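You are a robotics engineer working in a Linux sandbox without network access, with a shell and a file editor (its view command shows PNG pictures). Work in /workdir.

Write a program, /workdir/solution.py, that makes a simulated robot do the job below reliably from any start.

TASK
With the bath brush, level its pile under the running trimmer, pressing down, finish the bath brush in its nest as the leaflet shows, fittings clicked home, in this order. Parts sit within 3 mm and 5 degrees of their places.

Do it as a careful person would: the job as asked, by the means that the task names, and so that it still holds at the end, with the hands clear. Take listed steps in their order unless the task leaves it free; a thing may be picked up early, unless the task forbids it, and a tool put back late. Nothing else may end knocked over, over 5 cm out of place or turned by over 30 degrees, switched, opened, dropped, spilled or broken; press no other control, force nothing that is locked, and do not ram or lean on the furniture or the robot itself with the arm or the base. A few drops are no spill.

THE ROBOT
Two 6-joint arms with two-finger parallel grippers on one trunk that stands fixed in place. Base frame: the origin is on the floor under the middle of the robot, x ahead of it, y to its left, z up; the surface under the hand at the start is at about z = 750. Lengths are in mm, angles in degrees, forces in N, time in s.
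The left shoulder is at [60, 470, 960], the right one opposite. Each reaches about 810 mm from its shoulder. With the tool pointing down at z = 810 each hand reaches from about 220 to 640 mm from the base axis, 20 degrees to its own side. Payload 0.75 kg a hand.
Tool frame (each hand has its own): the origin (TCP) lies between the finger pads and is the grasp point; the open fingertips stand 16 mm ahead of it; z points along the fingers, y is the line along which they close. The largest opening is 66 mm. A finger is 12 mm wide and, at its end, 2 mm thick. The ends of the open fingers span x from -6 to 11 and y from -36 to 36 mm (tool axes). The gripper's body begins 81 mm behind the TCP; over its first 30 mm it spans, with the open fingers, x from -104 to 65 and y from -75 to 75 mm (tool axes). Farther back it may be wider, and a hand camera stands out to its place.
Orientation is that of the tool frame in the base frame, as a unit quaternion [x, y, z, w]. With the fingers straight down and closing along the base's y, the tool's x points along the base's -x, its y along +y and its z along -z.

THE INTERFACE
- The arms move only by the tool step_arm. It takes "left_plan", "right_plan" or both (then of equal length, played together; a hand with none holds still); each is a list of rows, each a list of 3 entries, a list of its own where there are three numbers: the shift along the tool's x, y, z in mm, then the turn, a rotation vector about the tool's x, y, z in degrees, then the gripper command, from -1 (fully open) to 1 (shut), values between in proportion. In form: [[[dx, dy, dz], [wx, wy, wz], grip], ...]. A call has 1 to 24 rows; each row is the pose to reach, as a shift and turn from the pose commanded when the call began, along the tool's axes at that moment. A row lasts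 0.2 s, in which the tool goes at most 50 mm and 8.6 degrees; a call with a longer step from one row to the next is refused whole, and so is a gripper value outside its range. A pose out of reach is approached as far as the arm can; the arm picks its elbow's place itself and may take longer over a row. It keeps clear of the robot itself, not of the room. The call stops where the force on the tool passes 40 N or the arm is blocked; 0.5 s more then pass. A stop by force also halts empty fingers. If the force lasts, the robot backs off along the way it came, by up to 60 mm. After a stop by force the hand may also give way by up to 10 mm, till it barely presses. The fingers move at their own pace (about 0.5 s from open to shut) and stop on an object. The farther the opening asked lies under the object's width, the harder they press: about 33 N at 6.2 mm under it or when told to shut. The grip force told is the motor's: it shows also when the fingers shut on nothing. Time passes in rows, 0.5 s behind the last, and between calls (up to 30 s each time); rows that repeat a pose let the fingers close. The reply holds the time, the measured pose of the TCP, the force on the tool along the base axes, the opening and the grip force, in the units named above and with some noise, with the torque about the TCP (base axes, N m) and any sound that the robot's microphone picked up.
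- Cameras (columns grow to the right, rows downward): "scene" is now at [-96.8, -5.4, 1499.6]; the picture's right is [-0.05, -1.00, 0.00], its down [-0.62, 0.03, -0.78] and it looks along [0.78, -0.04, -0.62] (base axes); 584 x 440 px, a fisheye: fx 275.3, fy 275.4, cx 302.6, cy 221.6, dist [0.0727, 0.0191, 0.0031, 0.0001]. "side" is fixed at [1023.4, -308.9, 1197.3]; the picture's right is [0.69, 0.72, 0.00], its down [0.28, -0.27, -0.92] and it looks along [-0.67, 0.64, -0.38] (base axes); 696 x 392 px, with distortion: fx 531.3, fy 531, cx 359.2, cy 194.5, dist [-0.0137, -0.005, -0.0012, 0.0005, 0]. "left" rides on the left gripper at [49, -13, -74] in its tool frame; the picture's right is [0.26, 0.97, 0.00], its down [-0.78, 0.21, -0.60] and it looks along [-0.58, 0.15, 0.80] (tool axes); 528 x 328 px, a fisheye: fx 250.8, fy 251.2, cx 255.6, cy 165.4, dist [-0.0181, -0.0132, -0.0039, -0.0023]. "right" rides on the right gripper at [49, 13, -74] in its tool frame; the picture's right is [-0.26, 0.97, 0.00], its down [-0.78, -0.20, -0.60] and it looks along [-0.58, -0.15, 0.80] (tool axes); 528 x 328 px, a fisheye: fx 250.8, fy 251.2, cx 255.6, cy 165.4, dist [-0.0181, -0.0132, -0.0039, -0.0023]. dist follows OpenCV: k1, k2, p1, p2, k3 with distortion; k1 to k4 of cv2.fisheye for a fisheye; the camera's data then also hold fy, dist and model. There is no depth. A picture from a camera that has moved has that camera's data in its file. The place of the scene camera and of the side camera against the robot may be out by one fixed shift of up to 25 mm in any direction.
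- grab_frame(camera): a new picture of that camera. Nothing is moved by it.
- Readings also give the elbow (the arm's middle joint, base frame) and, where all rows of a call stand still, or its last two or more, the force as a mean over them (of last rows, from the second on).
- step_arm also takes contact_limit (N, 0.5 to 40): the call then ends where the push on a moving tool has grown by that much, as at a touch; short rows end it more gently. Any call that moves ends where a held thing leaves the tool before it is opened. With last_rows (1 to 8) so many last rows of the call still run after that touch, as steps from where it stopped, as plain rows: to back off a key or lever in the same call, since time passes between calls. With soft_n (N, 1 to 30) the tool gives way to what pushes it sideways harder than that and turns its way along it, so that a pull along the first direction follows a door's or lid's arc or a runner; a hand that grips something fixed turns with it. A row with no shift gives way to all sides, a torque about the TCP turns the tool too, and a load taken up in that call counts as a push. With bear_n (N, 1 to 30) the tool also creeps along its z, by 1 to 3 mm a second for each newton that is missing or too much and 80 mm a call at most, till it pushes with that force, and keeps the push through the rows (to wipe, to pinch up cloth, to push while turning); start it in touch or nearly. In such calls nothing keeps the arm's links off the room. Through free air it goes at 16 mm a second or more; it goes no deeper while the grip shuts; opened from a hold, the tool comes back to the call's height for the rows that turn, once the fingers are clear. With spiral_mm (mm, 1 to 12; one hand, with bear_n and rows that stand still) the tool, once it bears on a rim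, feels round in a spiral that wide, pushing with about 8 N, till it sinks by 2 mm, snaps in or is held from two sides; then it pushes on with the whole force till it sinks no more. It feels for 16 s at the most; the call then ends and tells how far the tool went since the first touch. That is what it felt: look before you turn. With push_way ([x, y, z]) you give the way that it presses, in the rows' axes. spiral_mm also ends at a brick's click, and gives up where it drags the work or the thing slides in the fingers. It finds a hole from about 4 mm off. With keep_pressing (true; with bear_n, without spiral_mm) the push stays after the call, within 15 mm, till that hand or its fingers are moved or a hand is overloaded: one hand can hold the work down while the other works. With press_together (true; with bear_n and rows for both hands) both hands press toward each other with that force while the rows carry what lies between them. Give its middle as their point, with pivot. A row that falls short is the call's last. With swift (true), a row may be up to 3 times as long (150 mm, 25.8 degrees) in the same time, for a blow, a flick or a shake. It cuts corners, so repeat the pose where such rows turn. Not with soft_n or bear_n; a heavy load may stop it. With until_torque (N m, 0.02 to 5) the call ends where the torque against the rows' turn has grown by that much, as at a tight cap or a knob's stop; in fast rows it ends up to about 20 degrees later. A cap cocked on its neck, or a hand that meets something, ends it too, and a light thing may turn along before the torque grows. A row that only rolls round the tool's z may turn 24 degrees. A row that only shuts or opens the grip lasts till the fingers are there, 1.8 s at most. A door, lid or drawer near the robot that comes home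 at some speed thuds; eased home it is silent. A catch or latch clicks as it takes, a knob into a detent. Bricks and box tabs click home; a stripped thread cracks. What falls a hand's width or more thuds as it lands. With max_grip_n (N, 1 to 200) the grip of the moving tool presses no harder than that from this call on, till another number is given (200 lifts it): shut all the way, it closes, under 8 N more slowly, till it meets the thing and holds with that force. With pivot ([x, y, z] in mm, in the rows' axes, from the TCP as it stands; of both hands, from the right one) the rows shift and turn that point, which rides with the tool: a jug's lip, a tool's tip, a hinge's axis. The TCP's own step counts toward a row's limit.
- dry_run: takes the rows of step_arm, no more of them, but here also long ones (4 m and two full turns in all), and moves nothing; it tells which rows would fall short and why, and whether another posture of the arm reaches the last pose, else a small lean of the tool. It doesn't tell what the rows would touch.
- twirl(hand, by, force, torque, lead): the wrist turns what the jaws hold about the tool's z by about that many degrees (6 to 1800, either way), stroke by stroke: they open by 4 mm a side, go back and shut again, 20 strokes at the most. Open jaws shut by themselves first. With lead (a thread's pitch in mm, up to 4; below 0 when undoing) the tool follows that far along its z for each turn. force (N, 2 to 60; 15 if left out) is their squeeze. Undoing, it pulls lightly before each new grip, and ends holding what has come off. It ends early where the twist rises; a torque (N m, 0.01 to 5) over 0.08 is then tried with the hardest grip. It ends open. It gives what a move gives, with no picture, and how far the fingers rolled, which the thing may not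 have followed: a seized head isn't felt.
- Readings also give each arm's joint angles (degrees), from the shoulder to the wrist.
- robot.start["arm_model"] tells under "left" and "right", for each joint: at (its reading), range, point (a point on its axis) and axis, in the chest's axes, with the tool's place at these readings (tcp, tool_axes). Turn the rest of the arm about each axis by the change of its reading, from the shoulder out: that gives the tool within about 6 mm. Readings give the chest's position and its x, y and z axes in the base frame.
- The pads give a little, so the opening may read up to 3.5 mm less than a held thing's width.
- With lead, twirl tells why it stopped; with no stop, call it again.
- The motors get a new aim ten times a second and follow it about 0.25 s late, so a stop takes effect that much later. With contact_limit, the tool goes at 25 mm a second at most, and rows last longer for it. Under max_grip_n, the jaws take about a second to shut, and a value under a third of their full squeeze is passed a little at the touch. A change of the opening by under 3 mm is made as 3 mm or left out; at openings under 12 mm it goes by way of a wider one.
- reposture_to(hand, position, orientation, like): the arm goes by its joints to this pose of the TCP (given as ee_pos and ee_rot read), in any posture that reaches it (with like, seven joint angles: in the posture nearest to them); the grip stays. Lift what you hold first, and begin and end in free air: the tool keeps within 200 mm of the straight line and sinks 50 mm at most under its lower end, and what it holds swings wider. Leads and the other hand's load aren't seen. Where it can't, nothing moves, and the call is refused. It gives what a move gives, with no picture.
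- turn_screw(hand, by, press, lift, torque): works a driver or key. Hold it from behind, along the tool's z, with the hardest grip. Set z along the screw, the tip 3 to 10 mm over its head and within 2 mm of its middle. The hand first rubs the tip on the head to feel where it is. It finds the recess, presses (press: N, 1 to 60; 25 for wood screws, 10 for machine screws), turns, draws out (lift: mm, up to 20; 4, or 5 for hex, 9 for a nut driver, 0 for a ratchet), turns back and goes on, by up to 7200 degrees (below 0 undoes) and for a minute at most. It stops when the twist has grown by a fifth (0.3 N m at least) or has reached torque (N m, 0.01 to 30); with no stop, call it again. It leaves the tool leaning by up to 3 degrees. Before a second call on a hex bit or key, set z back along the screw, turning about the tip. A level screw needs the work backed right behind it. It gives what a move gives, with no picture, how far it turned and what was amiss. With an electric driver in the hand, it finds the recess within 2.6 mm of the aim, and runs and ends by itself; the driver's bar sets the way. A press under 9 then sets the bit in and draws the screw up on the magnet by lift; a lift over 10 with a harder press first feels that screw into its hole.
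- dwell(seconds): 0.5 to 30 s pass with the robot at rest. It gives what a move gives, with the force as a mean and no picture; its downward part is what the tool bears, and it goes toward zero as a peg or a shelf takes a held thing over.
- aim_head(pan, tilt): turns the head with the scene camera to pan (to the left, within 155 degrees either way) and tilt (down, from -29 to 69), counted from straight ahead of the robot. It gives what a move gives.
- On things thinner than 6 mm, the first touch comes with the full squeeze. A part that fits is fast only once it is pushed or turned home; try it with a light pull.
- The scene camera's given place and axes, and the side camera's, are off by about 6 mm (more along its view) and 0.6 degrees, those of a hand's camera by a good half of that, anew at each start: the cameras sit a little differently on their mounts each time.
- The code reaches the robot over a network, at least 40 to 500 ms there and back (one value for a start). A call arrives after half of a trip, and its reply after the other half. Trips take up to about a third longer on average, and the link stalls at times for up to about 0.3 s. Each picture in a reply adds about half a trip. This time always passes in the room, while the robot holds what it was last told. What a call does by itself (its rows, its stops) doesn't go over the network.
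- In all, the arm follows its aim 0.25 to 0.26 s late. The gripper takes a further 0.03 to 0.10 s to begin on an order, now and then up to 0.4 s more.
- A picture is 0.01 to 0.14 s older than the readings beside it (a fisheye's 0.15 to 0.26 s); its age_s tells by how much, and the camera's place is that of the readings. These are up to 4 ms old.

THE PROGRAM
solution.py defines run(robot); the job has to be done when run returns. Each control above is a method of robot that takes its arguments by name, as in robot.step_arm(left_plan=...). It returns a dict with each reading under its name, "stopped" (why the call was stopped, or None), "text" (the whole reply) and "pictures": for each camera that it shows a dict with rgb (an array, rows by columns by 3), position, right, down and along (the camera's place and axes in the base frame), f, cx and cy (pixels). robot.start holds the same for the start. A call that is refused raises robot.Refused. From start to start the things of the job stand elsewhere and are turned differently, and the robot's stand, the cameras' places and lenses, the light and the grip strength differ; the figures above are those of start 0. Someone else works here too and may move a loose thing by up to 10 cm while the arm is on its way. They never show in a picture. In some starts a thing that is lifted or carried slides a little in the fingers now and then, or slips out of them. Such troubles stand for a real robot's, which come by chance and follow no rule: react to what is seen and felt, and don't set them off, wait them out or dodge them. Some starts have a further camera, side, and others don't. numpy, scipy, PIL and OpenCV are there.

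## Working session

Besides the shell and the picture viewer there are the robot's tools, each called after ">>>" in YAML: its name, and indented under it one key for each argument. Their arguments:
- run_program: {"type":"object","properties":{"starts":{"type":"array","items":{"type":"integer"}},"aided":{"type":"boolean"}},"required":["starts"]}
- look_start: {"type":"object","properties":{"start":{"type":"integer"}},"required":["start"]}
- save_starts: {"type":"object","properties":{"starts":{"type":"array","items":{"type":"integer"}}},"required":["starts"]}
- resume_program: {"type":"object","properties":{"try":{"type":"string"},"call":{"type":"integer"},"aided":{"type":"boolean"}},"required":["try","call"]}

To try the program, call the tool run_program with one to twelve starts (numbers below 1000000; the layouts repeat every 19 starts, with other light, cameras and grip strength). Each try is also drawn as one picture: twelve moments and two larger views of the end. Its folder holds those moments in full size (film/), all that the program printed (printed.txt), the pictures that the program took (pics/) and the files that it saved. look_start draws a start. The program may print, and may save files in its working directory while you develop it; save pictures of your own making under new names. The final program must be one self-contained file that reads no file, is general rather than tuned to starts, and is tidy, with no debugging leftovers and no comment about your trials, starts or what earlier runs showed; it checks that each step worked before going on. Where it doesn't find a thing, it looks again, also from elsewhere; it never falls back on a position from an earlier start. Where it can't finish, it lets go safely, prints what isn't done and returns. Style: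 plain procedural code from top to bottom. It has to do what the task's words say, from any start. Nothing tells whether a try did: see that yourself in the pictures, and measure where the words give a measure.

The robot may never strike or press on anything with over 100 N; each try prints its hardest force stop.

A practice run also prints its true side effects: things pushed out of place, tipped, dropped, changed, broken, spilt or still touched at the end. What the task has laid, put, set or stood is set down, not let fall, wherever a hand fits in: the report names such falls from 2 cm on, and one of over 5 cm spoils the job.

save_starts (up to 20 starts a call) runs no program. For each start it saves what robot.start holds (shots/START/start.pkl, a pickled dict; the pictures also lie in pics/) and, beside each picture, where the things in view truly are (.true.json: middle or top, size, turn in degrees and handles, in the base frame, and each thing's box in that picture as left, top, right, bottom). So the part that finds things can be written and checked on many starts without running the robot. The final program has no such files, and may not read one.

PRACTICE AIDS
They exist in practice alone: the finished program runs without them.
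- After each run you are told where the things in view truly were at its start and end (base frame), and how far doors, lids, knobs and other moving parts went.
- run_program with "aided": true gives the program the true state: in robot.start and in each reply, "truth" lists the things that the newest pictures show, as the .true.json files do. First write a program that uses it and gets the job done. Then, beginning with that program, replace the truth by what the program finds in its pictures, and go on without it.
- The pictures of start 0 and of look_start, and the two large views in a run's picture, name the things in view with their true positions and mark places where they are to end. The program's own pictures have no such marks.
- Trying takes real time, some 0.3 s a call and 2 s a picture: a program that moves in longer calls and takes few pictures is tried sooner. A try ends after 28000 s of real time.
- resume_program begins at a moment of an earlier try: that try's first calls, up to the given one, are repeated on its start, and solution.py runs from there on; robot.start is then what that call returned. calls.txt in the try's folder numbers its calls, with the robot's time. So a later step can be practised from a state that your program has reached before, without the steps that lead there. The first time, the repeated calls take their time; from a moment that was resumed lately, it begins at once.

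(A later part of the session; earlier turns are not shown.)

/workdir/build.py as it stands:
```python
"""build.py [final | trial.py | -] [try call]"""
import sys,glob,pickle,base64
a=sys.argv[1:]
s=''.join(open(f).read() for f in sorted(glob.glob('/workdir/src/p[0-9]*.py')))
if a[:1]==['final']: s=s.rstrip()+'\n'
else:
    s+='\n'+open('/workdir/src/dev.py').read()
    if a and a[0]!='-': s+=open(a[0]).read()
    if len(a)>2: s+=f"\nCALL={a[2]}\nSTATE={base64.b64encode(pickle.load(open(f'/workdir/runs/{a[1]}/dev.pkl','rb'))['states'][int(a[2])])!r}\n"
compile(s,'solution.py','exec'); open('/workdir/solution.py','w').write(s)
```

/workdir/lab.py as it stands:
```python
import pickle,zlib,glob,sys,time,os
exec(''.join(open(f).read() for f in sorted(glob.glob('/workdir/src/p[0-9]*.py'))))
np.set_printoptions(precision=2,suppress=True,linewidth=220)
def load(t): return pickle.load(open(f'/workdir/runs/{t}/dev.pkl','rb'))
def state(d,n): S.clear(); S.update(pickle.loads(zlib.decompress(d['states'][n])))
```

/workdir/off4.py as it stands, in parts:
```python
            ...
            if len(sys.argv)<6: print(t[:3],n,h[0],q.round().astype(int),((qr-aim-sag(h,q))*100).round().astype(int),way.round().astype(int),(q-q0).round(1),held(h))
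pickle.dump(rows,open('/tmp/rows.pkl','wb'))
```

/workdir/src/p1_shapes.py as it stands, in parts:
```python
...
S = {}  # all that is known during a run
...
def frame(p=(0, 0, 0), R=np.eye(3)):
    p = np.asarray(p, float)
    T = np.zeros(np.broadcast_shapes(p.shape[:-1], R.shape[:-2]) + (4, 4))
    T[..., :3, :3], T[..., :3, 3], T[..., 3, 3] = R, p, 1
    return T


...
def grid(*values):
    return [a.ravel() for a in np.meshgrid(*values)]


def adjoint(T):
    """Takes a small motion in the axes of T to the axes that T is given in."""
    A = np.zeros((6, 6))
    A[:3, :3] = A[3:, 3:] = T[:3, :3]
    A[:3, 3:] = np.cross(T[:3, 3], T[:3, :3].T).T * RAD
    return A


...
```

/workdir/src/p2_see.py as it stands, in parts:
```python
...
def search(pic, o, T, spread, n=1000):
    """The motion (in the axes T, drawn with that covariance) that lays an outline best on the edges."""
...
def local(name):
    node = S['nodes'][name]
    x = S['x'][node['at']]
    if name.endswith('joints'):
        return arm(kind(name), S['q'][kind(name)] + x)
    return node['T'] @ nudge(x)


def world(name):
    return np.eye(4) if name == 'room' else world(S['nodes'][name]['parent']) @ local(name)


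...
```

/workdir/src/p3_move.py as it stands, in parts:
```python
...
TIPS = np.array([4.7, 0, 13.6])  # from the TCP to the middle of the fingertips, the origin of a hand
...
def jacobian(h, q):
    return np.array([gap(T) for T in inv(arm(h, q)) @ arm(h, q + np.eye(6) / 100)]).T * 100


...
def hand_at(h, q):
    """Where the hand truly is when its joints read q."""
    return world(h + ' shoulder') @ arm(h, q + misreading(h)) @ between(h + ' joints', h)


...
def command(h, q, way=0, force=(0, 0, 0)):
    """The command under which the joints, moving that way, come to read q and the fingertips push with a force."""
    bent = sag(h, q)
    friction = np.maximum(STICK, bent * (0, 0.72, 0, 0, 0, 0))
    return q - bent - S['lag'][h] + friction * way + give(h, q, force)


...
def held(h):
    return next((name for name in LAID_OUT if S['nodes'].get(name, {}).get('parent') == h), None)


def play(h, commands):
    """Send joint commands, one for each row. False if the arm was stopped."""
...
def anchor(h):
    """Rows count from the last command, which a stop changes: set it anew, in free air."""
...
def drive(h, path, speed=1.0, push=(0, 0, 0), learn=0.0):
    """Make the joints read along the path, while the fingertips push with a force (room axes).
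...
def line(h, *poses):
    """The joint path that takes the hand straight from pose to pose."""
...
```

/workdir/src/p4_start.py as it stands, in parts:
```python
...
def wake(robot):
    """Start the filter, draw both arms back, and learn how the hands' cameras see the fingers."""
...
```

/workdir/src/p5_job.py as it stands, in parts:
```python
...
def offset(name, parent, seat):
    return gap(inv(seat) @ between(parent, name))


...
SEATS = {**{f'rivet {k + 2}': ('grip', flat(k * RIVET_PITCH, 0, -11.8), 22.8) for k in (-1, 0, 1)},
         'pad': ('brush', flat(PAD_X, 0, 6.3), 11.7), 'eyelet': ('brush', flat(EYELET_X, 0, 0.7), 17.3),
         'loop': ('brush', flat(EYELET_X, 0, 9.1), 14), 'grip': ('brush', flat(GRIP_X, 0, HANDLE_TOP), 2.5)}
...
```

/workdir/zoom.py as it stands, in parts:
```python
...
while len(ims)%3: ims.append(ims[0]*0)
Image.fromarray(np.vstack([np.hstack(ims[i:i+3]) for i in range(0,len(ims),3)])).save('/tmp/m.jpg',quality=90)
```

>>> run_program:
  starts: [200,201,202,203,204,205,207,208,209,210]
  aided: true

```text
start 200: the program ran to its end; ended at 408 s after 337 calls; force stops 1, the hardest at 46 N; side effects: bath rivet is still touched; picture: runs/039_start200/film.png
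truly, at the start (base frame, mm): bath brush middle [444.0, 102.0, 789.0], turned -89.0 degrees; work board middle [394.0, 13.0, 762.0], turned -89.0 degrees; wooden grip middle [340.0, -133.0, 771.0], turned -89.0 degrees; brass rivet middle [410.0, -82.0, 780.0], turned -89.0 degrees; brass rivet middle [410.0, -132.0, 780.0], turned -89.0 degrees; brass rivet middle [411.0, -182.0, 780.0], turned -89.0 degrees; red thumb pad middle [465.0, -81.0, 776.0], turned -89.0 degrees; steel eyelet middle [465.0, -131.0, 777.0], turned -89.0 degrees; white hanging loop middle [466.0, -181.0, 784.0], turned -89.0 degrees; fibre wad middle [583.0, -112.0, 754.0]; matted fibre clump middle [631.0, -139.0, 757.0], turned -90.0 degrees; rough brush middle [646.0, 181.0, 911.0], turned 60.0 degrees; fibre wad middle [643.0, -186.0, 756.0]; fibre wad middle [593.0, -63.0, 754.0]; fibre wad middle [653.0, -231.0, 757.0]; matted fibre clump middle [630.0, -83.0, 761.0], turned -90.0 degrees
truly, at the end (base frame, mm): bath brush middle [338.0, 101.0, 789.0], turned -89.0 degrees; work board middle [394.0, 13.0, 762.0], turned -89.0 degrees; wooden grip middle [339.0, 64.0, 791.0], turned -89.0 degrees; brass rivet middle [338.0, 92.0, 798.0], turned -45.0 degrees; brass rivet middle [339.0, 57.0, 819.0], turned -74.0 degrees; brass rivet middle [411.0, -182.0, 780.0], turned -89.0 degrees; red thumb pad middle [465.0, -81.0, 776.0], turned -89.0 degrees; steel eyelet middle [466.0, -131.0, 777.0], turned -89.0 degrees; white hanging loop middle [466.0, -181.0, 784.0], turned -89.0 degrees; rough brush middle [610.0, 56.0, 773.0], turned -11.0 degrees; fibre wad middle [593.0, -63.0, 754.0]; fibre wad middle [583.0, -112.0, 754.0]; fibre wad middle [631.0, -22.0, 755.0]; rough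 brush middle [642.0, 179.0, 819.0], turned -40.0 degrees; rough brush middle [644.0, 180.0, 865.0], turned 10.0 degrees; matted fibre clump middle [630.0, -83.0, 761.0], turned -90.0 degrees

start 201: the program ran to its end; ended at 509 s after 381 calls; force stops 0; side effects: none; picture: runs/039_start201/film.png
truly, at the start (base frame, mm): bath brush middle [460.0, 183.0, 789.0], turned -93.0 degrees; work board middle [404.0, 98.0, 762.0], turned -93.0 degrees; wooden grip middle [341.0, -44.0, 771.0], turned -93.0 degrees; brass rivet middle [414.0, 2.0, 780.0], turned -93.0 degrees; brass rivet middle [411.0, -48.0, 780.0], turned -93.0 degrees; brass rivet middle [408.0, -98.0, 780.0], turned -93.0 degrees; red thumb pad middle [469.0, -1.0, 776.0], turned -93.0 degrees; steel eyelet middle [466.0, -51.0, 777.0], turned -93.0 degrees; white hanging loop middle [463.0, -101.0, 784.0], turned -93.0 degrees; rough brush middle [585.0, 158.0, 773.0], turned -3.0 degrees; rough brush middle [646.0, 281.0, 911.0], turned 60.0 degrees; rough brush middle [644.0, 280.0, 865.0], turned 10.0 degrees; rough brush middle [642.0, 279.0, 819.0], turned -40.0 degrees; fibre wad middle [593.0, 37.0, 754.0]; fibre wad middle [583.0, -12.0, 754.0]; fibre wad middle [631.0, 78.0, 755.0]
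truly, at the end (base frame, mm): bath brush middle [353.0, 187.0, 789.0], turned -93.0 degrees; work board middle [403.0, 98.0, 762.0], turned -93.0 degrees; wooden grip middle [350.0, 140.0, 789.0], turned -93.0 degrees; brass rivet middle [351.0, 167.0, 787.0], turned -133.0 degrees; brass rivet middle [350.0, 140.0, 786.0], turned -93.0 degrees; brass rivet middle [349.0, 112.0, 786.0], turned -41.0 degrees; red thumb pad middle [353.0, 200.0, 783.0], turned -121.0 degrees; steel eyelet middle [347.0, 82.0, 778.0], turned -77.0 degrees; white hanging loop middle [347.0, 82.0, 794.0], turned -92.0 degrees

start 202: the program ran to its end; ended at 319 s after 270 calls; force stops 0; side effects: bath rivet is still touched; picture: runs/039_start202/film.png
truly, at the start (base frame, mm): bath brush middle [399.0, 119.0, 789.0], turned -91.0 degrees; work board middle [346.0, 32.0, 762.0], turned -91.0 degrees; wooden grip middle [288.0, -112.0, 771.0], turned -91.0 degrees; brass rivet middle [359.0, -63.0, 780.0], turned -91.0 degrees; brass rivet middle [358.0, -113.0, 780.0], turned -91.0 degrees; brass rivet middle [357.0, -163.0, 780.0], turned -91.0 degrees; red thumb pad middle [414.0, -64.0, 776.0], turned -91.0 degrees; steel eyelet middle [413.0, -114.0, 777.0], turned -91.0 degrees; white hanging loop middle [412.0, -164.0, 784.0], turned -91.0 degrees; rough brush middle [596.0, 231.0, 911.0], turned 60.0 degrees; rough brush middle [547.0, 104.0, 773.0], turned -5.0 degrees; rough brush middle [594.0, 230.0, 865.0], turned 10.0 degrees; fibre wad middle [533.0, -62.0, 754.0]; fibre wad middle [543.0, -13.0, 754.0]; rough brush middle [592.0, 229.0, 819.0], turned -40.0 degrees; fibre wad middle [581.0, 28.0, 755.0]
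truly, at the end (base frame, mm): bath brush middle [292.0, 122.0, 789.0], turned -91.0 degrees; work board middle [346.0, 32.0, 762.0], turned -91.0 degrees; wooden grip middle [292.0, 74.0, 789.0], turned -91.0 degrees; brass rivet middle [292.0, 102.0, 787.0], turned -76.0 degrees; brass rivet middle [292.0, 75.0, 786.0], turned -64.0 degrees; brass rivet middle [296.0, 51.0, 820.0], turned -104.0 degrees; red thumb pad middle [414.0, -64.0, 776.0], turned -91.0 degrees; steel eyelet middle [413.0, -114.0, 777.0], turned -91.0 degrees; white hanging loop middle [412.0, -164.0, 784.0], turned -91.0 degrees; rough brush middle [547.0, 104.0, 773.0], turned -5.0 degrees; fibre wad middle [543.0, -13.0, 754.0]; fibre wad middle [533.0, -62.0, 754.0]; fibre wad middle [581.0, 28.0, 755.0]; matted fibre clump middle [580.0, -33.0, 761.0], turned -90.0 degrees; matted fibre clump middle [581.0, -89.0, 757.0], turned -90.0 degrees; matted fibre clump middle [601.0, -41.0, 763.0], turned -90.0 degrees

start 203: the program ran to its end; ended at 385 s after 358 calls; force stops 0; side effects: none; picture: runs/039_start203/film.png
truly, at the start (base frame, mm): bath brush middle [368.0, 226.0, 789.0], turned -91.0 degrees; work board middle [315.0, 139.0, 762.0], turned -91.0 degrees; wooden grip middle [257.0, -5.0, 771.0], turned -91.0 degrees; brass rivet middle [328.0, 44.0, 780.0], turned -91.0 degrees; brass rivet middle [327.0, -6.0, 780.0], turned -91.0 degrees; brass rivet middle [326.0, -56.0, 780.0], turned -91.0 degrees; red thumb pad middle [383.0, 43.0, 776.0], turned -91.0 degrees; steel eyelet middle [382.0, -7.0, 777.0], turned -91.0 degrees; white hanging loop middle [381.0, -58.0, 784.0], turned -91.0 degrees; rough brush middle [546.0, 281.0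, 911.0], turned 60.0 degrees; rough brush middle [544.0, 280.0, 865.0], turned 10.0 degrees; rough brush middle [542.0, 279.0, 819.0], turned -40.0 degrees; fibre wad middle [483.0, -12.0, 754.0]; fibre wad middle [493.0, 37.0, 754.0]; trimmed brush middle [537.0, 466.0, 869.0], turned 21.0 degrees; rough brush middle [539.0, 278.0, 773.0], turned -90.0 degrees
truly, at the end (base frame, mm): bath brush middle [262.0, 229.0, 789.0], turned -91.0 degrees; work board middle [315.0, 139.0, 762.0], turned -91.0 degrees; wooden grip middle [261.0, 182.0, 789.0], turned -91.0 degrees; brass rivet middle [262.0, 209.0, 786.0], turned -77.0 degrees; brass rivet middle [261.0, 181.0, 786.0], turned -96.0 degrees; brass rivet middle [261.0, 154.0, 786.0], turned -152.0 degrees; red thumb pad middle [262.0, 242.0, 782.0], turned -107.0 degrees; steel eyelet middle [260.0, 124.0, 778.0], turned -36.0 degrees; white hanging loop middle [260.0, 123.0, 794.0], turned -92.0 degrees

start 204: the program ran to its end; ended at 184 s after 190 calls; force stops 0; side effects: bath rivet is still touched; picture: runs/039_start204/film.png
truly, at the start (base frame, mm): bath brush middle [416.0, 61.0, 789.0], turned -88.0 degrees; work board middle [366.0, -29.0, 762.0], turned -88.0 degrees; wooden grip middle [315.0, -175.0, 771.0], turned -88.0 degrees; brass rivet middle [384.0, -123.0, 780.0], turned -88.0 degrees; brass rivet middle [385.0, -173.0, 780.0], turned -88.0 degrees; brass rivet middle [387.0, -223.0, 780.0], turned -88.0 degrees; red thumb pad middle [439.0, -122.0, 776.0], turned -88.0 degrees; steel eyelet middle [440.0, -172.0, 777.0], turned -88.0 degrees; white hanging loop middle [442.0, -222.0, 784.0], turned -88.0 degrees; rough brush middle [596.0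, 181.0, 911.0], turned 60.0 degrees; rough brush middle [556.0, 57.0, 773.0], turned -2.0 degrees; rough brush middle [594.0, 180.0, 865.0], turned 10.0 degrees; fibre wad middle [603.0, -231.0, 757.0]; fibre wad middle [533.0, -112.0, 754.0]; fibre wad middle [593.0, -186.0, 756.0]; fibre wad middle [543.0, -63.0, 754.0]
truly, at the end (base frame, mm): bath brush middle [310.0, 57.0, 789.0], turned -89.0 degrees; work board middle [366.0, -29.0, 762.0], turned -88.0 degrees; wooden grip middle [311.0, 9.0, 789.0], turned -89.0 degrees; brass rivet middle [315.0, 41.0, 819.0], turned -102.0 degrees; brass rivet middle [385.0, -173.0, 780.0], turned -88.0 degrees; brass rivet middle [387.0, -223.0, 780.0], turned -88.0 degrees; red thumb pad middle [439.0, -122.0, 776.0], turned -88.0 degrees; steel eyelet middle [440.0, -172.0, 777.0], turned -88.0 degrees; white hanging loop middle [442.0, -222.0, 784.0], turned -88.0 degrees; rough brush middle [556.0, 57.0, 773.0], turned -2.0 degrees; fibre wad middle [543.0, -63.0, 754.0]; fibre wad middle [533.0, -112.0, 754.0]; fibre wad middle [581.0, -22.0, 755.0]; matted fibre clump middle [580.0, -83.0, 761.0], turned -90.0 degrees; rough brush middle [592.0, 179.0, 819.0], turned -40.0 degrees; rough brush middle [594.0, 180.0, 865.0], turned 10.0 degrees

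start 205: the program ran to its end; ended at 295 s after 239 calls; force stops 0; side effects: none; picture: runs/039_start205/film.png
truly, at the start (base frame, mm): bath brush middle [262.0, 25.0, 789.0], turned 89.0 degrees; work board middle [315.0, 112.0, 762.0], turned 89.0 degrees; wooden grip middle [372.0, 256.0, 771.0], turned 89.0 degrees; brass rivet middle [301.0, 207.0, 780.0], turned 89.0 degrees; brass rivet middle [302.0, 257.0, 780.0], turned 89.0 degrees; brass rivet middle [302.0, 307.0, 780.0], turned 89.0 degrees; red thumb pad middle [246.0, 208.0, 776.0], turned 89.0 degrees; steel eyelet middle [247.0, 258.0, 777.0], turned 89.0 degrees; white hanging loop middle [247.0, 308.0, 784.0], turned 89.0 degrees; fibre wad middle [483.0, -12.0, 754.0]; fibre wad middle [493.0, 37.0, 754.0]; trimmed brush middle [537.0, 466.0, 869.0], turned 21.0 degrees; matted fibre clump middle [530.0, 17.0, 761.0], turned -90.0 degrees; rough brush middle [546.0, 281.0, 911.0], turned 60.0 degrees; matted fibre clump middle [531.0, -39.0, 757.0], turned -90.0 degrees; rough brush middle [498.0, 151.0, 773.0], turned -2.0 degrees
truly, at the end (base frame, mm): bath brush middle [368.0, 23.0, 789.0], turned 89.0 degrees; work board middle [315.0, 112.0, 762.0], turned 89.0 degrees; wooden grip middle [370.0, 71.0, 789.0], turned 89.0 degrees; brass rivet middle [369.0, 43.0, 786.0], turned 75.0 degrees; brass rivet middle [369.0, 71.0, 786.0], turned 74.0 degrees; brass rivet middle [349.0, 101.0, 780.0], turned 125.0 degrees; red thumb pad middle [246.0, 208.0, 776.0], turned 89.0 degrees; steel eyelet middle [247.0, 258.0, 777.0], turned 89.0 degrees; white hanging loop middle [247.0, 308.0, 784.0], turned 89.0 degrees; rough brush middle [498.0, 151.0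, 773.0], turned -2.0 degrees; fibre wad middle [493.0, 37.0, 754.0]; fibre wad middle [483.0, -12.0, 754.0]; fibre wad middle [531.0, 78.0, 755.0]; matted fibre clump middle [530.0, 17.0, 761.0], turned -90.0 degrees; matted fibre clump middle [564.0, 54.0, 767.0], turned -90.0 degrees; matted fibre clump middle [551.0, 9.0, 763.0], turned -90.0 degrees

start 207: the program ran to its end; ended at 266 s after 228 calls; force stops 0; side effects: bath rivet is still touched; bath rivet does not stay where it was left; picture: runs/039_start207/film.png
truly, at the start (base frame, mm): bath brush middle [292.0, -142.0, 789.0], turned 90.0 degrees; work board middle [344.0, -54.0, 762.0], turned 90.0 degrees; wooden grip middle [399.0, 91.0, 771.0], turned 90.0 degrees; brass rivet middle [329.0, 41.0, 780.0], turned 90.0 degrees; brass rivet middle [329.0, 91.0, 780.0], turned 90.0 degrees; brass rivet middle [330.0, 141.0, 780.0], turned 90.0 degrees; red thumb pad middle [274.0, 42.0, 776.0], turned 90.0 degrees; steel eyelet middle [274.0, 92.0, 777.0], turned 90.0 degrees; white hanging loop middle [275.0, 142.0, 784.0], turned 90.0 degrees; rough brush middle [596.0, 131.0, 911.0], turned 60.0 degrees; rough brush middle [594.0, 130.0, 865.0], turned 10.0 degrees; rough brush middle [592.0, 129.0, 819.0], turned -40.0 degrees; fibre wad middle [533.0, -162.0, 754.0]; trimmed brush middle [587.0, 316.0, 869.0], turned 21.0 degrees; rough brush middle [589.0, 128.0, 773.0], turned -90.0 degrees; fibre wad middle [543.0, -113.0, 754.0]
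truly, at the end (base frame, mm): bath brush middle [399.0, -144.0, 789.0], turned 90.0 degrees; work board middle [344.0, -54.0, 762.0], turned 90.0 degrees; wooden grip middle [398.0, -97.0, 789.0], turned 90.0 degrees; brass rivet middle [399.0, -124.0, 786.0], turned 122.0 degrees; brass rivet middle [392.0, -101.0, 809.0], turned 91.0 degrees; brass rivet middle [330.0, 141.0, 780.0], turned 90.0 degrees; red thumb pad middle [274.0, 41.0, 776.0], turned 90.0 degrees; steel eyelet middle [274.0, 91.0, 777.0], turned 90.0 degrees; white hanging loop middle [275.0, 142.0, 784.0], turned 90.0 degrees; fibre wad middle [543.0, -113.0, 754.0]; fibre wad middle [533.0, -162.0, 754.0]; matted fibre clump middle [580.0, -133.0, 761.0], turned -90.0 degrees; fibre wad middle [581.0, -72.0, 755.0]; matted fibre clump middle [581.0, -189.0, 757.0], turned -90.0 degrees; rough brush middle [575.0, 4.0, 773.0], turned 1.0 degrees; matted fibre clump middle [601.0, -141.0, 763.0], turned -90.0 degrees

start 208: the program ran to its end; ended at 444 s after 409 calls; force stops 0; side effects: bath eyelet is still touched; picture: runs/039_start208/film.png
truly, at the start (base frame, mm): bath brush middle [451.0, 247.0, 789.0], turned -90.0 degrees; work board middle [399.0, 159.0, 762.0], turned -90.0 degrees; wooden grip middle [344.0, 14.0, 771.0], turned -90.0 degrees; brass rivet middle [414.0, 64.0, 780.0], turned -90.0 degrees; brass rivet middle [414.0, 14.0, 780.0], turned -90.0 degrees; brass rivet middle [414.0, -36.0, 780.0], turned -90.0 degrees; red thumb pad middle [469.0, 63.0, 776.0], turned -90.0 degrees; steel eyelet middle [469.0, 13.0, 777.0], turned -90.0 degrees; white hanging loop middle [469.0, -37.0, 784.0], turned -90.0 degrees; rough brush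 middle [646.0, 281.0, 911.0], turned 60.0 degrees; rough brush middle [644.0, 280.0, 865.0], turned 10.0 degrees; rough brush middle [642.0, 279.0, 819.0], turned -40.0 degrees; rough brush middle [599.0, 150.0, 773.0], turned 2.0 degrees; rough brush middle [639.0, 278.0, 773.0], turned -90.0 degrees; trimmed brush middle [636.0, 466.0, 869.0], turned 21.0 degrees; trimmed brush middle [635.0, 465.0, 835.0], turned -16.0 degrees
truly, at the end (base frame, mm): bath brush middle [344.0, 247.0, 789.0], turned -90.0 degrees; work board middle [399.0, 159.0, 762.0], turned -90.0 degrees; wooden grip middle [344.0, 199.0, 789.0], turned -90.0 degrees; brass rivet middle [345.0, 227.0, 786.0], turned -74.0 degrees; brass rivet middle [345.0, 199.0, 786.0], turned -76.0 degrees; brass rivet middle [345.0, 172.0, 786.0], turned -77.0 degrees; red thumb pad middle [344.0, 260.0, 783.0], turned -134.0 degrees; steel eyelet middle [343.0, 143.0, 804.0], turned -119.0 degrees; white hanging loop middle [469.0, -37.0, 784.0], turned -90.0 degrees; rough brush middle [599.0, 150.0, 773.0], turned 2.0 degrees; fibre wad middle [593.0, 37.0, 754.0]; fibre wad middle [583.0, -12.0, 754.0]; fibre wad middle [631.0, 78.0, 755.0]; matted fibre clump middle [630.0, 17.0, 761.0], turned -90.0 degrees; rough brush middle [642.0, 279.0, 819.0], turned -40.0 degrees; rough brush middle [639.0, 278.0, 773.0], turned -90.0 degrees

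start 209: the program ran to its end; ended at 397 s after 346 calls; force stops 0; side effects: bath eyelet is still touched; bath grip is still touched; picture: runs/039_start209/film.png
truly, at the start (base frame, mm): bath brush middle [465.0, 252.0, 789.0], turned -89.0 degrees; work board middle [414.0, 163.0, 762.0], turned -89.0 degrees; wooden grip middle [362.0, 18.0, 771.0], turned -89.0 degrees; brass rivet middle [431.0, 69.0, 780.0], turned -89.0 degrees; brass rivet middle [432.0, 19.0, 780.0], turned -89.0 degrees; brass rivet middle [432.0, -31.0, 780.0], turned -89.0 degrees; red thumb pad middle [486.0, 70.0, 776.0], turned -89.0 degrees; steel eyelet middle [487.0, 20.0, 777.0], turned -89.0 degrees; white hanging loop middle [487.0, -31.0, 784.0], turned -89.0 degrees; rough brush middle [646.0, 331.0, 911.0], turned 60.0 degrees; rough brush middle [644.0, 330.0, 865.0], turned 10.0 degrees; rough brush middle [642.0, 329.0, 819.0], turned -40.0 degrees; rough brush middle [598.0, 205.0, 773.0], turned 0.0 degrees; trimmed brush middle [636.0, 516.0, 869.0], turned 21.0 degrees; clamp screw middle [772.0, 363.0, 1052.0], turned to 180.0 degrees (shut 0.0, open 180.0); rough brush middle [639.0, 328.0, 773.0], turned -90.0 degrees
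truly, at the end (base frame, mm): bath brush middle [357.0, 251.0, 789.0], turned -89.0 degrees; work board middle [414.0, 163.0, 762.0], turned -89.0 degrees; wooden grip middle [358.0, 204.0, 789.0], turned -89.0 degrees; brass rivet middle [357.0, 231.0, 786.0], turned -73.0 degrees; brass rivet middle [358.0, 203.0, 786.0], turned -103.0 degrees; brass rivet middle [359.0, 176.0, 787.0], turned -84.0 degrees; red thumb pad middle [357.0, 264.0, 782.0], turned -18.0 degrees; steel eyelet middle [351.0, 153.0, 795.0], turned -124.0 degrees; white hanging loop middle [487.0, -31.0, 784.0], turned -89.0 degrees; rough brush middle [598.0, 205.0, 773.0], turned 0.0 degrees; fibre wad middle [593.0, 87.0, 754.0]; fibre wad middle [583.0, 38.0, 754.0]; fibre wad middle [631.0, 128.0, 755.0]; matted fibre clump middle [630.0, 67.0, 761.0], turned -90.0 degrees; matted fibre clump middle [631.0, 11.0, 757.0], turned -90.0 degrees; matted fibre clump middle [651.0, 59.0, 763.0], turned -90.0 degrees
truly, parts that move: clamp screw turns from 0 (shut) to 180 (open) degrees: 180 at the start, 180 to 180 on the way, 180 at the end

start 210: the simulator could not run this start; take another
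```

```bash
cd /workdir; for r in runs/039_*; do echo "== $r"; grep -E "> (aim|sink|fit_part|lay_grip)|RAISED|Error|Trouble" $r/printed.txt | python3 -c "
import sys,re
out=[]
for l in sys.stdin:
    v=re.findall(r'\[([-\d\. e]+)\]',l)
    if '> aim' in l: a=[float(x) for x in v[0].split()]
    elif '> sink' in l: out.append('%s(%.1f,%.1f)%s'%(l[1:].split()[0],a[0],a[1],re.search(r'in by (\S+)',l)[1]))
    else: print(' '.join(out), '|', re.sub(r'\s+',' ',l.split('TRUE')[0])[:80]); out=[]
"; done
```

```text
== runs/039_start200
 | [83 113s] > lay_grip [-0.8 -0.2 1.7 3.2 1.5 -0.4] 
109(-2.5,1.0)0.4 126(-1.6,0.6)0.3 143(-1.9,1.0)0.5 160(-0.8,2.8)-0.4 168(0.5,0.1)13.1 | [186 242s] > fit_part rivet 1 clicked False [-7.5 0.2 9.5 -1.3 -2.6 0.4] 
213(-2.2,0.5)1.7 231(1.3,-0.8)1.9 249(-0.9,0.1)1.3 265(-0.1,0.6)1.7 283(-1.1,0.9)1.7 301(0.4,-0.5)1.6 319(-2.2,0.8)1.8 335(-0.3,-0.2)2.1 | [337 408s] > fit_part RAISED Trouble('the rivet 2 does not go in') 
 |  raise Trouble(f'the {name} does not go in') 
 | <run_path>.Trouble: the rivet 2 does not go in 
== runs/039_start201
 | [76 102s] > lay_grip [-1.2 -0.2 2.4 1.7 2.6 0.3] 
106(-1.9,-1.8)18.4 | [118 160s] > fit_part rivet 1 clicked False [-1.4 0.6 4.1 1.3 -2.7 0.1] 
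146(-1.3,-0.7)2.1 163(-0.4,-0.5)19.9 | [172 229s] > fit_part rivet 2 clicked True [-0.3 -0.1 2.3 -0.2 -0.8 -0.1] 
195(0.1,0.5)20.1 | [206 281s] > fit_part rivet 3 clicked True [-0.4 1. 1.9 1.5 2.8 -0.1] 
231(-0.3,-0.2)9.4 | [243 335s] > fit_part pad clicked False [-1.5 -0.1 2.3 -0.4 -0.2 0.2] 
261(0.1,0.1)1.5 275(-0.4,0.5)0.9 285(-0.3,0.5)0.7 300(-0.2,-0.1)0.4 313(-0.2,-0.2)0.4 333(-0.4,-0.6)13.6 | [344 456s] > fit_part eyelet clicked True [-1.1 1.4 2.5 0.7 1.6 0.1] 
374(-0.7,0.3)9.8 | [380 503s] > fit_part loop clicked True [ 0.5 0.4 1.8 0.9 -1.8 1.2] 
== runs/039_start202
 | [71 91s] > lay_grip [ 2.3 -0.5 1.2 1.2 -1.4 -0.2] 
100(1.6,1.1)15.3 | [116 149s] > fit_part rivet 1 clicked False [ 1.6 0.2 2.2 -0.3 -2.9 0.3] 
146(0.9,0.4)19.8 | [156 198s] > fit_part rivet 2 clicked True [-0.2 0.4 1.8 -0.2 1.4 0.2] 
177(-0.3,0.2)1.6 195(0.2,1.1)2.1 205(0.3,-0.4)3.0 219(0.3,-0.2)2.8 229(0.4,-0.2)2.5 240(0.2,0.1)0.0 250(0.2,0.1)2.1 268(-0.2,1.2)2.3 | [270 319s] > fit_part RAISED Trouble('the rivet 3 does not go in') 
 |  raise Trouble(f'the {name} does not go in') 
 | <run_path>.Trouble: the rivet 3 does not go in 
== runs/039_start203
 | [89 88s] > lay_grip [-0.5 -0. 1.4 1.4 2.4 0. ] 
119(-1.2,1.9)20.6 | [128 129s] > fit_part rivet 1 clicked True [-0.4 -0.2 2.3 -1.6 -1. 0.2] 
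160(0.2,2.0)19.7 | [171 172s] > fit_part rivet 2 clicked True [-0.2 0.5 3.4 0.3 -2.3 0. ] 
197(-0.0,2.2)0.4 218(1.1,0.2)17.4 | [234 237s] > fit_part rivet 3 clicked True [-1.9 0.9 3.6 -1.1 -1.5 0.3] 
262(0.5,-1.9)9.1 | [273 278s] > fit_part pad clicked True [ 0.3 -0.4 2.7 -0.1 -0. -0.2] 
303(-0.1,-1.2)6.1 | [318 336s] > fit_part eyelet clicked True [ 0.4 -0.1 3.3 0.5 -1.1 -0. ] 
349(1.1,-0.3)5.8 | [357 380s] > fit_part loop clicked True [ 2.4 0.9 0.7 1.1 -1.5 1.3] 
== runs/039_start204
 | [77 88s] > lay_grip [-2. 0.2 -0.6 1. 0.5 -0.5] 
105(0.1,-0.2)-0.5 122(-0.5,0.7)0.5 133(0.3,-0.1)-0.4 148(0.5,0.4)-1.0 165(0.8,1.0)-1.2 170(-0.1,-0.5)-1.6 181(-0.2,-0.2)-1.4 188(0.1,0.1)-1.3 | [190 184s] > fit_part RAISED Trouble('the rivet 1 does not go in') 
 |  raise Trouble(f'the {name} does not go in') 
 | <run_path>.Trouble: the rivet 1 does not go in 
== runs/039_start205
 | [84 105s] > lay_grip [ 0.4 -0.3 1.5 -2.2 -2.3 -0.1] 
116(1.8,-1.6)21.5 | [127 159s] > fit_part rivet 1 clicked True [ 0.9 -0.3 1.8 -0.5 -0.8 -0.1] 
157(2.3,-0.2)19.5 | [168 211s] > fit_part rivet 2 clicked True [ 1.8 0.4 3.3 -0.6 0.2 -0.1] 
195(1.6,-0.3)2.5 213(1.3,-2.1)3.3 231(1.4,-0.7)4.1 | [239 294s] > let_go RAISED Lost('the rivet 3 is not where it was') 
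 | [239 294s] > fit_part RAISED Lost('the rivet 3 is not where it was') 
== runs/039_start207
 | [74 94s] > lay_grip [-1.1 -0.4 -0.2 -5.5 3.2 0.8] 
106(-1.7,-2.3)19.0 | [118 147s] > fit_part rivet 1 clicked True [ 1. -0.1 4.2 0.7 1.7 0.3] 
== runs/039_start208
 | [75 85s] > lay_grip [-0.1 -0.4 1.8 -1.3 1.4 -0.4] 
103(-0.5,-2.0)-0.5 123(-1.2,-2.6)11.4 | [138 156s] > fit_part rivet 1 clicked True [-0.2 -0.7 3.1 1.8 0.2 -0. ] 
170(-0.5,-1.8)21.4 | [182 206s] > fit_part rivet 2 clicked False [-0.7 -1.5 1.3 -1.8 0.7 0. ] 
211(-0.5,-1.5)1.5 230(0.1,-0.3)18.8 | [239 267s] > fit_part rivet 3 clicked True [ 0. 0.5 3. 2.3 -3.3 0.4] 
269(-0.5,-1.0)8.0 | [281 315s] > fit_part pad clicked False [-0.6 0. 2.6 1.4 -0.9 0.2] 
309(-0.2,0.6)-1.8 318(0.5,0.4)0.2 329(0.1,0.1)0.3 342(0.3,0.0)0.2 355(-0.6,-0.0)0.4 372(-2.3,-2.4)0.3 389(-1.6,-0.4)0.5 407(-1.8,-3.8)0.7 | [409 444s] > fit_part RAISED Trouble('the eyelet does not go in') 
 |  raise Trouble(f'the {name} does not go in') 
 | <run_path>.Trouble: the eyelet does not go in 
== runs/039_start209
 | [71 83s] > lay_grip [-1.2 -0.3 1.2 0.5 1.8 -0. ] 
103(-1.5,0.2)22.0 | [113 128s] > fit_part rivet 1 clicked True [ 0.5 0.2 1.6 0.3 -2. -0.2] 
145(0.0,2.3)19.5 | [157 177s] > fit_part rivet 2 clicked False [-0.7 -0.6 3.2 -0. 1.3 0. ] 
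187(-1.6,0.7)19.2 | [199 225s] > fit_part rivet 3 clicked False [-1.6 -0.3 3.5 -1.5 0.3 0.3] 
222(-0.2,-0.3)9.3 | [233 269s] > fit_part pad clicked True [-0.3 -0.5 2.5 0. -0.1 0. ] Traceback (most recent call last):
  File "<string>", line 6, in <module>
    if '> aim' in l: a=[float(x) for x in v[0].split()]
                                          ~^^^
IndexError: list index out of range
Traceback (most recent call last):
  File "<string>", line 6, in <module>
    if '> aim' in l: a=[float(x) for x in v[0].split()]
                                          ~^^^
IndexError: list index out of range
```

```bash
cd /workdir && cat > pr.sh <<'E'
# pr.sh run from to [grep]
awk -v a=$2 -v b=$3 '{n=substr($1,2)+0} n>=a&&n<=b' runs/$1/printed.txt | grep -E "${4:-.}" | sed -E 's/ +/ /g; s/\[ /[/g; s/ \]/]/g' | cut -c1-${5:-170}
E
bash pr.sh 039_start209 122 157; grep -h TEXT runs/039*/printed.txt | cut -d']' -f2 | cut -c1-100 | sort | uniq -c | sort -rn | head
```

```text
[122 137s] look l l-0.67 l+0.61 bd0.93 r20.74 pd1.00 lp0.53 held [0.1 0.3 21.3 3.5 -7.5 45.1]
[122 137s] > take left rivet 2 in hand [0.1 0.3 21.3 3.5 -7.5 45.1] w 10.8 TRUE [432 19 780] yaw -89.0 tilt 2 est-true [0.8 2.6 0.3]
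[123 139s] drive l [433 21 812] miss [0.3 -0.5 2.3] F [0 1 -5] w 10.8 q [49 50 55 3 67 7]
[124 139s] look l l-0.74 l+0.68 bd0.94 r20.82 pd1.00 lp0.64 held [0.2 0.3 20.9 3. -5.5 45.1]
[125 143s] drive l [360 207 832] miss [0.7 -0.4 0.8] F [6 -5 -3] w 10.8 q [42 16 111 0 46 1]
[126 143s] look l l-0.79 l+1.00 bd0.84 bh0.94 gp0.92 r10.76 r20.84 held [0.3 0.6 20.3 3.5 -5.4 45.2]
[126 143s] > carry rivet 2 in hand [0.3 0.6 20.3 3.5 -5.4 45.2] TRUE [359 205 825] yaw -89.0 tilt 2 est-true [0.8 2.8 1.2]
[127 146s] drive l [360 208 821] miss [0.2 1. -0.7] F [2 -1 2] w 10.8 q [42 18 112 -1 45 2]
[128 146s] look l l-0.82 l+0.95 bd0.79 bh0.93 gp0.95 r10.70 r20.80 held [0.4 0.7 20. 3. -4.9 45.2]
[129 147s] drive l [359 206 818] miss [-0.8 -0.3 -0.5] F [-6 5 1] w 10.8 q [42 18 112 0 45 3]
[130 147s] look l l-0.53 l+0.91 bd0.80 bh0.90 gp0.78 r10.78 r20.82 held [0.5 0.9 19.8 3.1 -5. 45.2]
[131 148s] drive l [361 207 818] miss [1. 0.4 0.1] F [-5 5 2] w 10.8 q [42 18 112 -1 45 3]
[132 148s] look l l-0.79 l+0.95 bd0.81 bh0.93 gp0.94 r10.77 r20.80 held [0.6 0.9 19.7 2.6 -4.5 45.2]
[133 150s] drive l [359 206 818] miss [-0.7 -0.5 0.3] F [-8 4 0] w 10.8 q [42 19 111 0 45 2]
[134 150s] look l l-0.52 l+0.91 bd0.79 bh0.89 gp0.81 r10.78 r20.83 held [0.7 1.1 19.5 3.2 -5.2 45.2]
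[135 151s] drive l [361 207 817] miss [0.5 0.6 -0.1] F [6 -5 -2] w 10.8 q [42 18 112 -1 44 3]
[136 151s] look l l-0.63 l+0.95 bd0.80 bh0.91 gp0.81 r10.74 r20.77 held [0.6 1. 19.4 2.8 -4.8 45.2]
[137 153s] drive l [359 206 817] miss [-1. -0. -0.5] F [-6 4 1] w 10.8 q [42 18 112 0 44 2]
[138 153s] look l l-0.53 l+0.95 bd0.79 bh0.91 gp0.76 r10.81 r20.78 held [0.7 1.1 19.4 3. -5. 45.2]
[139 154s] drive l [362 205 817] miss [1.3 -0.6 0.] F [4 -2 0] w 10.8 q [42 18 112 -1 44 3]
[140 154s] look l l-0.76 l+0.95 bd0.79 bh0.93 gp0.91 r10.76 r20.80 held [0.7 1. 19.3 2.3 -4.3 45.2]
[140 154s] > aim rivet 2 [0. 2.3 24.8 0.9 -0.6 0.2] TRUE [360 203 810] yaw -88.0 tilt 2 est-true [0.5 3.6 1.4]
[141 156s] drive l [359 206 812] miss [-0.9 -0.4 0.5] F [-5 5 1] w 10.8 q [42 19 112 0 44 2]
[142 158s] drive l [361 206 809] miss [0.7 0.2 0.9] F [-1 1 3] w 10.8 q [42 20 112 -1 44 3]
[143 159s] drive l [360 207 802] miss [-0.6 0.6 -0.1] F [-1 0 2] w 10.8 q [42 20 112 -1 43 2]
[144 161s] drive l [360 207 797] miss [-0.4 0.4 -0.3] F [-5 6 1] w 10.8 q [42 21 112 -1 42 3]
[145 162s] drive l [361 206 795] miss [0.2 -0.4 1.3] F [3 -1 9] w 10.8 q [42 21 112 -1 41 3]
[145 162s] > sink rivet 2 in by 19.5 [0.3 0.4 3.3 0.2 -0. 0.] [3 -1 9] TRUE [359 204 788] yaw -88.0 tilt 2 est-true [0.7 2.6 1.8]
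[146 162s] look l l-0.51 l+0.64 bd0.76 bh0.89 gp0.57 r10.73 r20.86 held [0.9 1.3 19.4 2.3 -5.2 45.2]
[147 164s] jaws (27.5,) {} 28.0 0.1 moved [1.7 1.5 0.8]
[148 165s] drive l [362 209 822] miss [0.4 0.2 0.9] F [-1 1 -5] w 28.0 q [41 18 111 -1 46 2]
[149 165s] look l l-0.93 l+1.00 bd0.68 bh0.88 gp0.68 r10.53 r20.67 pd1.00 
[149 165s] > let_go rivet 2 [-0.7 -0.6 3.2 -0. 1.3 0.] TRUE [358 202 787] yaw -102.0 tilt 0 est-true [0.9 4.8 2.6]
[150 167s] jaws (0,) {} 0.0 18.5 moved [0.5 -0.7 0.7]
[151 169s] drive l [358 207 809] miss [0.1 0.6 -0.1] F [1 0 2] w 0.0 q [42 20 112 -1 43 4]
[152 170s] drive l [355 207 802] miss [-2.9 1.2 -1.9] F [0 -2 3] w 0.0 q [42 20 112 -1 43 4] push [0 0 -3]
[153 171s] > press (0, 0, -12) [122.1 -5.7 34.9] [3 -2 14] 
[154 173s] > press (0, 0, -20) [121.8 -5.7 34.7] [5 -3 19] 
[155 174s] > press (0, 0, -26) [121.1 -5.7 34.1] [6 -4 26] 
[156 175s] > press (0, 0, -32) [121.1 -5.8 33.9] [6 -2 26] 
[157 177s] drive l [355 209 826] miss [1.1 -0.5 1.2] F [0 -1 -5] w 0.0 q [42 17 111 0 47 4]
[157 177s] > fit_part rivet 2 clicked False [-0.7 -0.6 3.2 -0. 1.3 0.] TRUE [357 202 786] yaw -102.0 tilt 5 est-true [1.9 4.8 3.6]
[157 177s] > choose rivet 3 left tilt 16 [53. 56. 50. 1. 59. 11.] [45. 20. 118. -3. 27. 8.]
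     18     TEXT heard: snap
      1     TEXT stopped in row 1 (right hand): the force on the tool passed its limit at 46 N (the readings
```

```bash
cd /workdir && cat > fr2.py <<'E'
exec(open('lab.py').read())
rows=[]
for t in sys.argv[1:]:
    t=os.path.basename(t)
    if not os.path.exists(f'runs/{t}/dev.pkl'): continue
    d=load(t)
    for e in d['log']:
        if e[1]!='drive' or e[6] is not None or e[0]<30: continue
        n,_,h,q,got,aim,_=e; state(d,n-1); q0=S['q'][h]; a0=S['aim'][h]; nm=held(h)
        if nm in SEATS and offset(nm,*SEATS[nm][:2])[2]<SEATS[nm][2]+12 and (inv(world(SEATS[nm][0])@SEATS[nm][1])@hand_at(h,q)@local(nm))[2,3]<SEATS[nm][2]+1: continue
        rows.append(dict(t=t,n=n,h=h,q0=q0,q=q,got=got,aim=aim,a0=a0,sag=sag(h,q),lag=S['lag'][h].copy(),J=(adjoint(hand_at(h,q)*np.r_[1,1,1,0])@adjoint(inv(frame(TIPS+(0,0,20))))@jacobian(h,q))[:3]))
pickle.dump(rows,open('/tmp/rows.pkl','wb'))
E
OPENBLAS_NUM_THREADS=1 python fr2.py runs/039_* && cat > fr3.py <<'E'
import pickle,numpy as np,matplotlib; matplotlib.use('Agg'); import matplotlib.pyplot as P
R=pickle.load(open('/tmp/rows.pkl','rb')); A=lambda k:np.array([r[k] for r in R])
q0,q,got,aim,sag,lag,J=map(A,('q0','q','got','aim','sag','lag','J')); small=abs(q-q0).max(1)<4
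key=np.unique([r['t']+r['h'] for r in R],return_inverse=True)[1]
f,ax=P.subplots(2,6,figsize=(20,8))
for j in range(6):
    ax[0,j].scatter((q-q0)[small,j],(got-q)[small,j],s=5,c=key[small],cmap='tab20'); ax[0,j].set_xlim(-1.5,1.5); ax[0,j].set_ylim(-.8,.8); ax[0,j].grid(); ax[0,j].set_title(f'miss vs wanted {j}')
    ax[1,j].scatter((got-q0)[small,j],(aim+sag-got)[small,j],s=5,c=key[small],cmap='tab20'); ax[1,j].set_xlim(-1.5,1.5); ax[1,j].set_ylim(-1.2,1.2); ax[1,j].grid(); ax[1,j].set_title('cmd-got vs moved')
P.tight_layout(); P.savefig('/tmp/m.jpg',dpi=75)
e=J[small]*(got-q)[small][:,None]; print('rms lateral mm by joint',np.sqrt((e[:,:2]**2).sum(1).mean(0)).round(2),'total',np.sqrt((e.sum(2)[:,:2]**2).sum(1).mean()))
E
python fr3.py
```

```text
Traceback (most recent call last):
  File "/workdir/fr3.py", line 1, in <module>
    import pickle,numpy as np,matplotlib; matplotlib.use('Agg'); import matplotlib.pyplot as P
    ^^^^^^^^^^^^^^^^^^^^^^^^^^^^^^^^^^^^
ModuleNotFoundError: No module named 'matplotlib'
```

```bash
cd /workdir && cat > plt.py <<'E'
import numpy as np,cv2
from PIL import Image
COL=[(230,25,75),(60,180,75),(0,130,200),(245,130,48),(145,30,180),(0,170,170),(240,50,230),(128,128,0),(0,0,128),(128,0,0),(0,0,0),(170,110,40)]
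def sc(x,y,xl,yl,c=None,title='',W=270,H=260,gx=None,gy=None):
    im=np.full((H,W,3),255,np.uint8); X=lambda v:int((v-xl[0])/(xl[1]-xl[0])*(W-1)); Y=lambda v:int((yl[1]-v)/(yl[1]-yl[0])*(H-1))
    for v in np.arange(-50,51)*(gx or 1e3):
        if xl[0]<=v<=xl[1]: cv2.line(im,(X(v),0),(X(v),H),(120,)*3 if v==0 else (220,)*3)
    for v in np.arange(-50,51)*(gy or 1e3):
        if yl[0]<=v<=yl[1]: cv2.line(im,(0,Y(v)),(W,Y(v)),(120,)*3 if v==0 else (220,)*3)
    for i,(a,b) in enumerate(zip(x,y)): cv2.circle(im,(X(np.clip(a,*xl)),Y(np.clip(b,*yl))),1,COL[(c[i] if c is not None else 0)%12],-1)
    cv2.putText(im,title,(4,14),0,.45,(0,0,0),1); cv2.rectangle(im,(0,0),(W-1,H-1),(0,0,0)); return im
def save(rows): Image.fromarray(np.vstack([np.hstack(r) for r in rows])).save('/tmp/m.png')
E
cat > fr3.py <<'E'
import pickle; from plt import *
R=pickle.load(open('/tmp/rows.pkl','rb')); A=lambda k:np.array([r[k] for r in R])
q0,q,got,aim,sag,lag,J=map(A,('q0','q','got','aim','sag','lag','J')); small=abs(q-q0).max(1)<4
key=np.unique([r['t']+r['h'] for r in R],return_inverse=True)[1]
save([[sc((q-q0)[small,j],(got-q)[small,j],(-1.5,1.5),(-.8,.8),key[small],f'miss vs wanted {j}',gx=.5,gy=.2) for j in range(6)],[sc((got-q0)[small,j],(aim+sag-got)[small,j],(-1.5,1.5),(-1.2,1.2),key[small],'cmd-got vs moved',gx=.5,gy=.2) for j in range(6)]])
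e=J[small]*(got-q)[small][:,None]; print('rms lateral mm by joint',np.sqrt((e[:,:2]**2).sum(1).mean(0)).round(2),'total',np.sqrt((e.sum(2)[:,:2]**2).sum(1).mean()))
E
python fr3.py
```

```text
rms lateral mm by joint [0.66 0.52 1.73 0.58 1.02 0.02] total 1.2870824686608762
```

View /tmp/m.png

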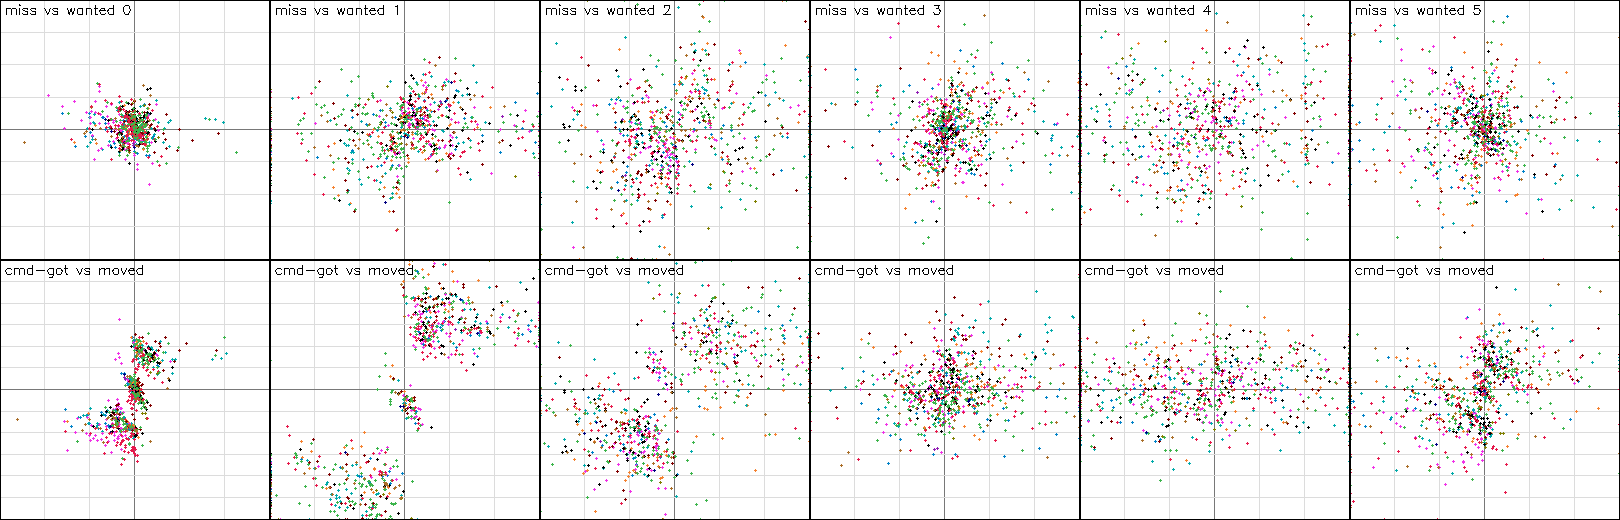

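```bash
cd /workdir && cat > x10.py <<'E'
def see_fingers(h): anchor(h)
def trial(robot):
    wake(robot); h='left'
    q0=np.array([42,18,112,0,45,3.]); drive(h,[q0]); a=command(h,S['q'][h]); play(h,[a]*3)
    def raw(): return np.delete(S['reply'][h+'_joint angles'],2)
    def show(tag,cmds,n=2):
        out=[]
        for c in cmds: play(h,[c]*n); out.append(S['q'][h]-c-sag(h,c))
        print(tag)
        for r in np.array(out).T: print(' '.join('%4d'%round(100*v) for v in r))
    show('same',[a]*8)
    e=np.eye(6)
    show('tiny',[a+e[5]*.01*k for k in range(8)])
    show('pitch',[a+e[4]*.2*k for k in [*range(1,9),*range(7,-1,-1),*range(1,9)]])
    show('roll5',[a+e[5]*2*(k%2) for k in range(10)])
    show('elbow',[a+e[2]*.2*k for k in [*range(1,9),*range(7,-4,-1),*range(-2,9)]])
E
python build.py x10.py
```

```text
(no output)
```

>>> run_program:
  starts: [209]
  aided: true

```text
start 209: the program ran to its end; ended at 88 s after 84 calls; force stops 0; side effects: none; picture: runs/040_start209/film.png
truly, at the start (base frame, mm): bath brush middle [465.0, 252.0, 789.0], turned -89.0 degrees; work board middle [414.0, 163.0, 762.0], turned -89.0 degrees; wooden grip middle [362.0, 18.0, 771.0], turned -89.0 degrees; brass rivet middle [431.0, 69.0, 780.0], turned -89.0 degrees; brass rivet middle [432.0, 19.0, 780.0], turned -89.0 degrees; brass rivet middle [432.0, -31.0, 780.0], turned -89.0 degrees; red thumb pad middle [486.0, 70.0, 776.0], turned -89.0 degrees; steel eyelet middle [487.0, 20.0, 777.0], turned -89.0 degrees; white hanging loop middle [487.0, -31.0, 784.0], turned -89.0 degrees; rough brush middle [646.0, 331.0, 911.0], turned 60.0 degrees; rough brush middle [644.0, 330.0, 865.0], turned 10.0 degrees; rough brush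 middle [642.0, 329.0, 819.0], turned -40.0 degrees; rough brush middle [598.0, 205.0, 773.0], turned 0.0 degrees; trimmed brush middle [636.0, 516.0, 869.0], turned 21.0 degrees; clamp screw middle [772.0, 363.0, 1052.0], turned to 180.0 degrees (shut 0.0, open 180.0); rough brush middle [639.0, 328.0, 773.0], turned -90.0 degrees
truly, at the end (base frame, mm): bath brush middle [465.0, 252.0, 789.0], turned -89.0 degrees; work board middle [414.0, 163.0, 762.0], turned -89.0 degrees; wooden grip middle [362.0, 18.0, 771.0], turned -89.0 degrees; brass rivet middle [431.0, 69.0, 780.0], turned -89.0 degrees; brass rivet middle [432.0, 19.0, 780.0], turned -89.0 degrees; brass rivet middle [432.0, -31.0, 780.0], turned -89.0 degrees; red thumb pad middle [486.0, 70.0, 776.0], turned -89.0 degrees; steel eyelet middle [487.0, 20.0, 777.0], turned -89.0 degrees; white hanging loop middle [487.0, -31.0, 784.0], turned -89.0 degrees; rough brush middle [598.0, 205.0, 773.0], turned 0.0 degrees; fibre wad middle [593.0, 87.0, 754.0]; fibre wad middle [583.0, 38.0, 754.0]; fibre wad middle [631.0, 128.0, 755.0]; rough brush middle [642.0, 329.0, 819.0], turned -40.0 degrees; rough brush middle [639.0, 328.0, 773.0], turned -90.0 degrees; rough brush middle [644.0, 330.0, 865.0], turned 10.0 degrees
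truly, parts that move: clamp screw turns from 0 (shut) to 180 (open) degrees: 180 at the start, 180 to 180 on the way, 180 at the end
```

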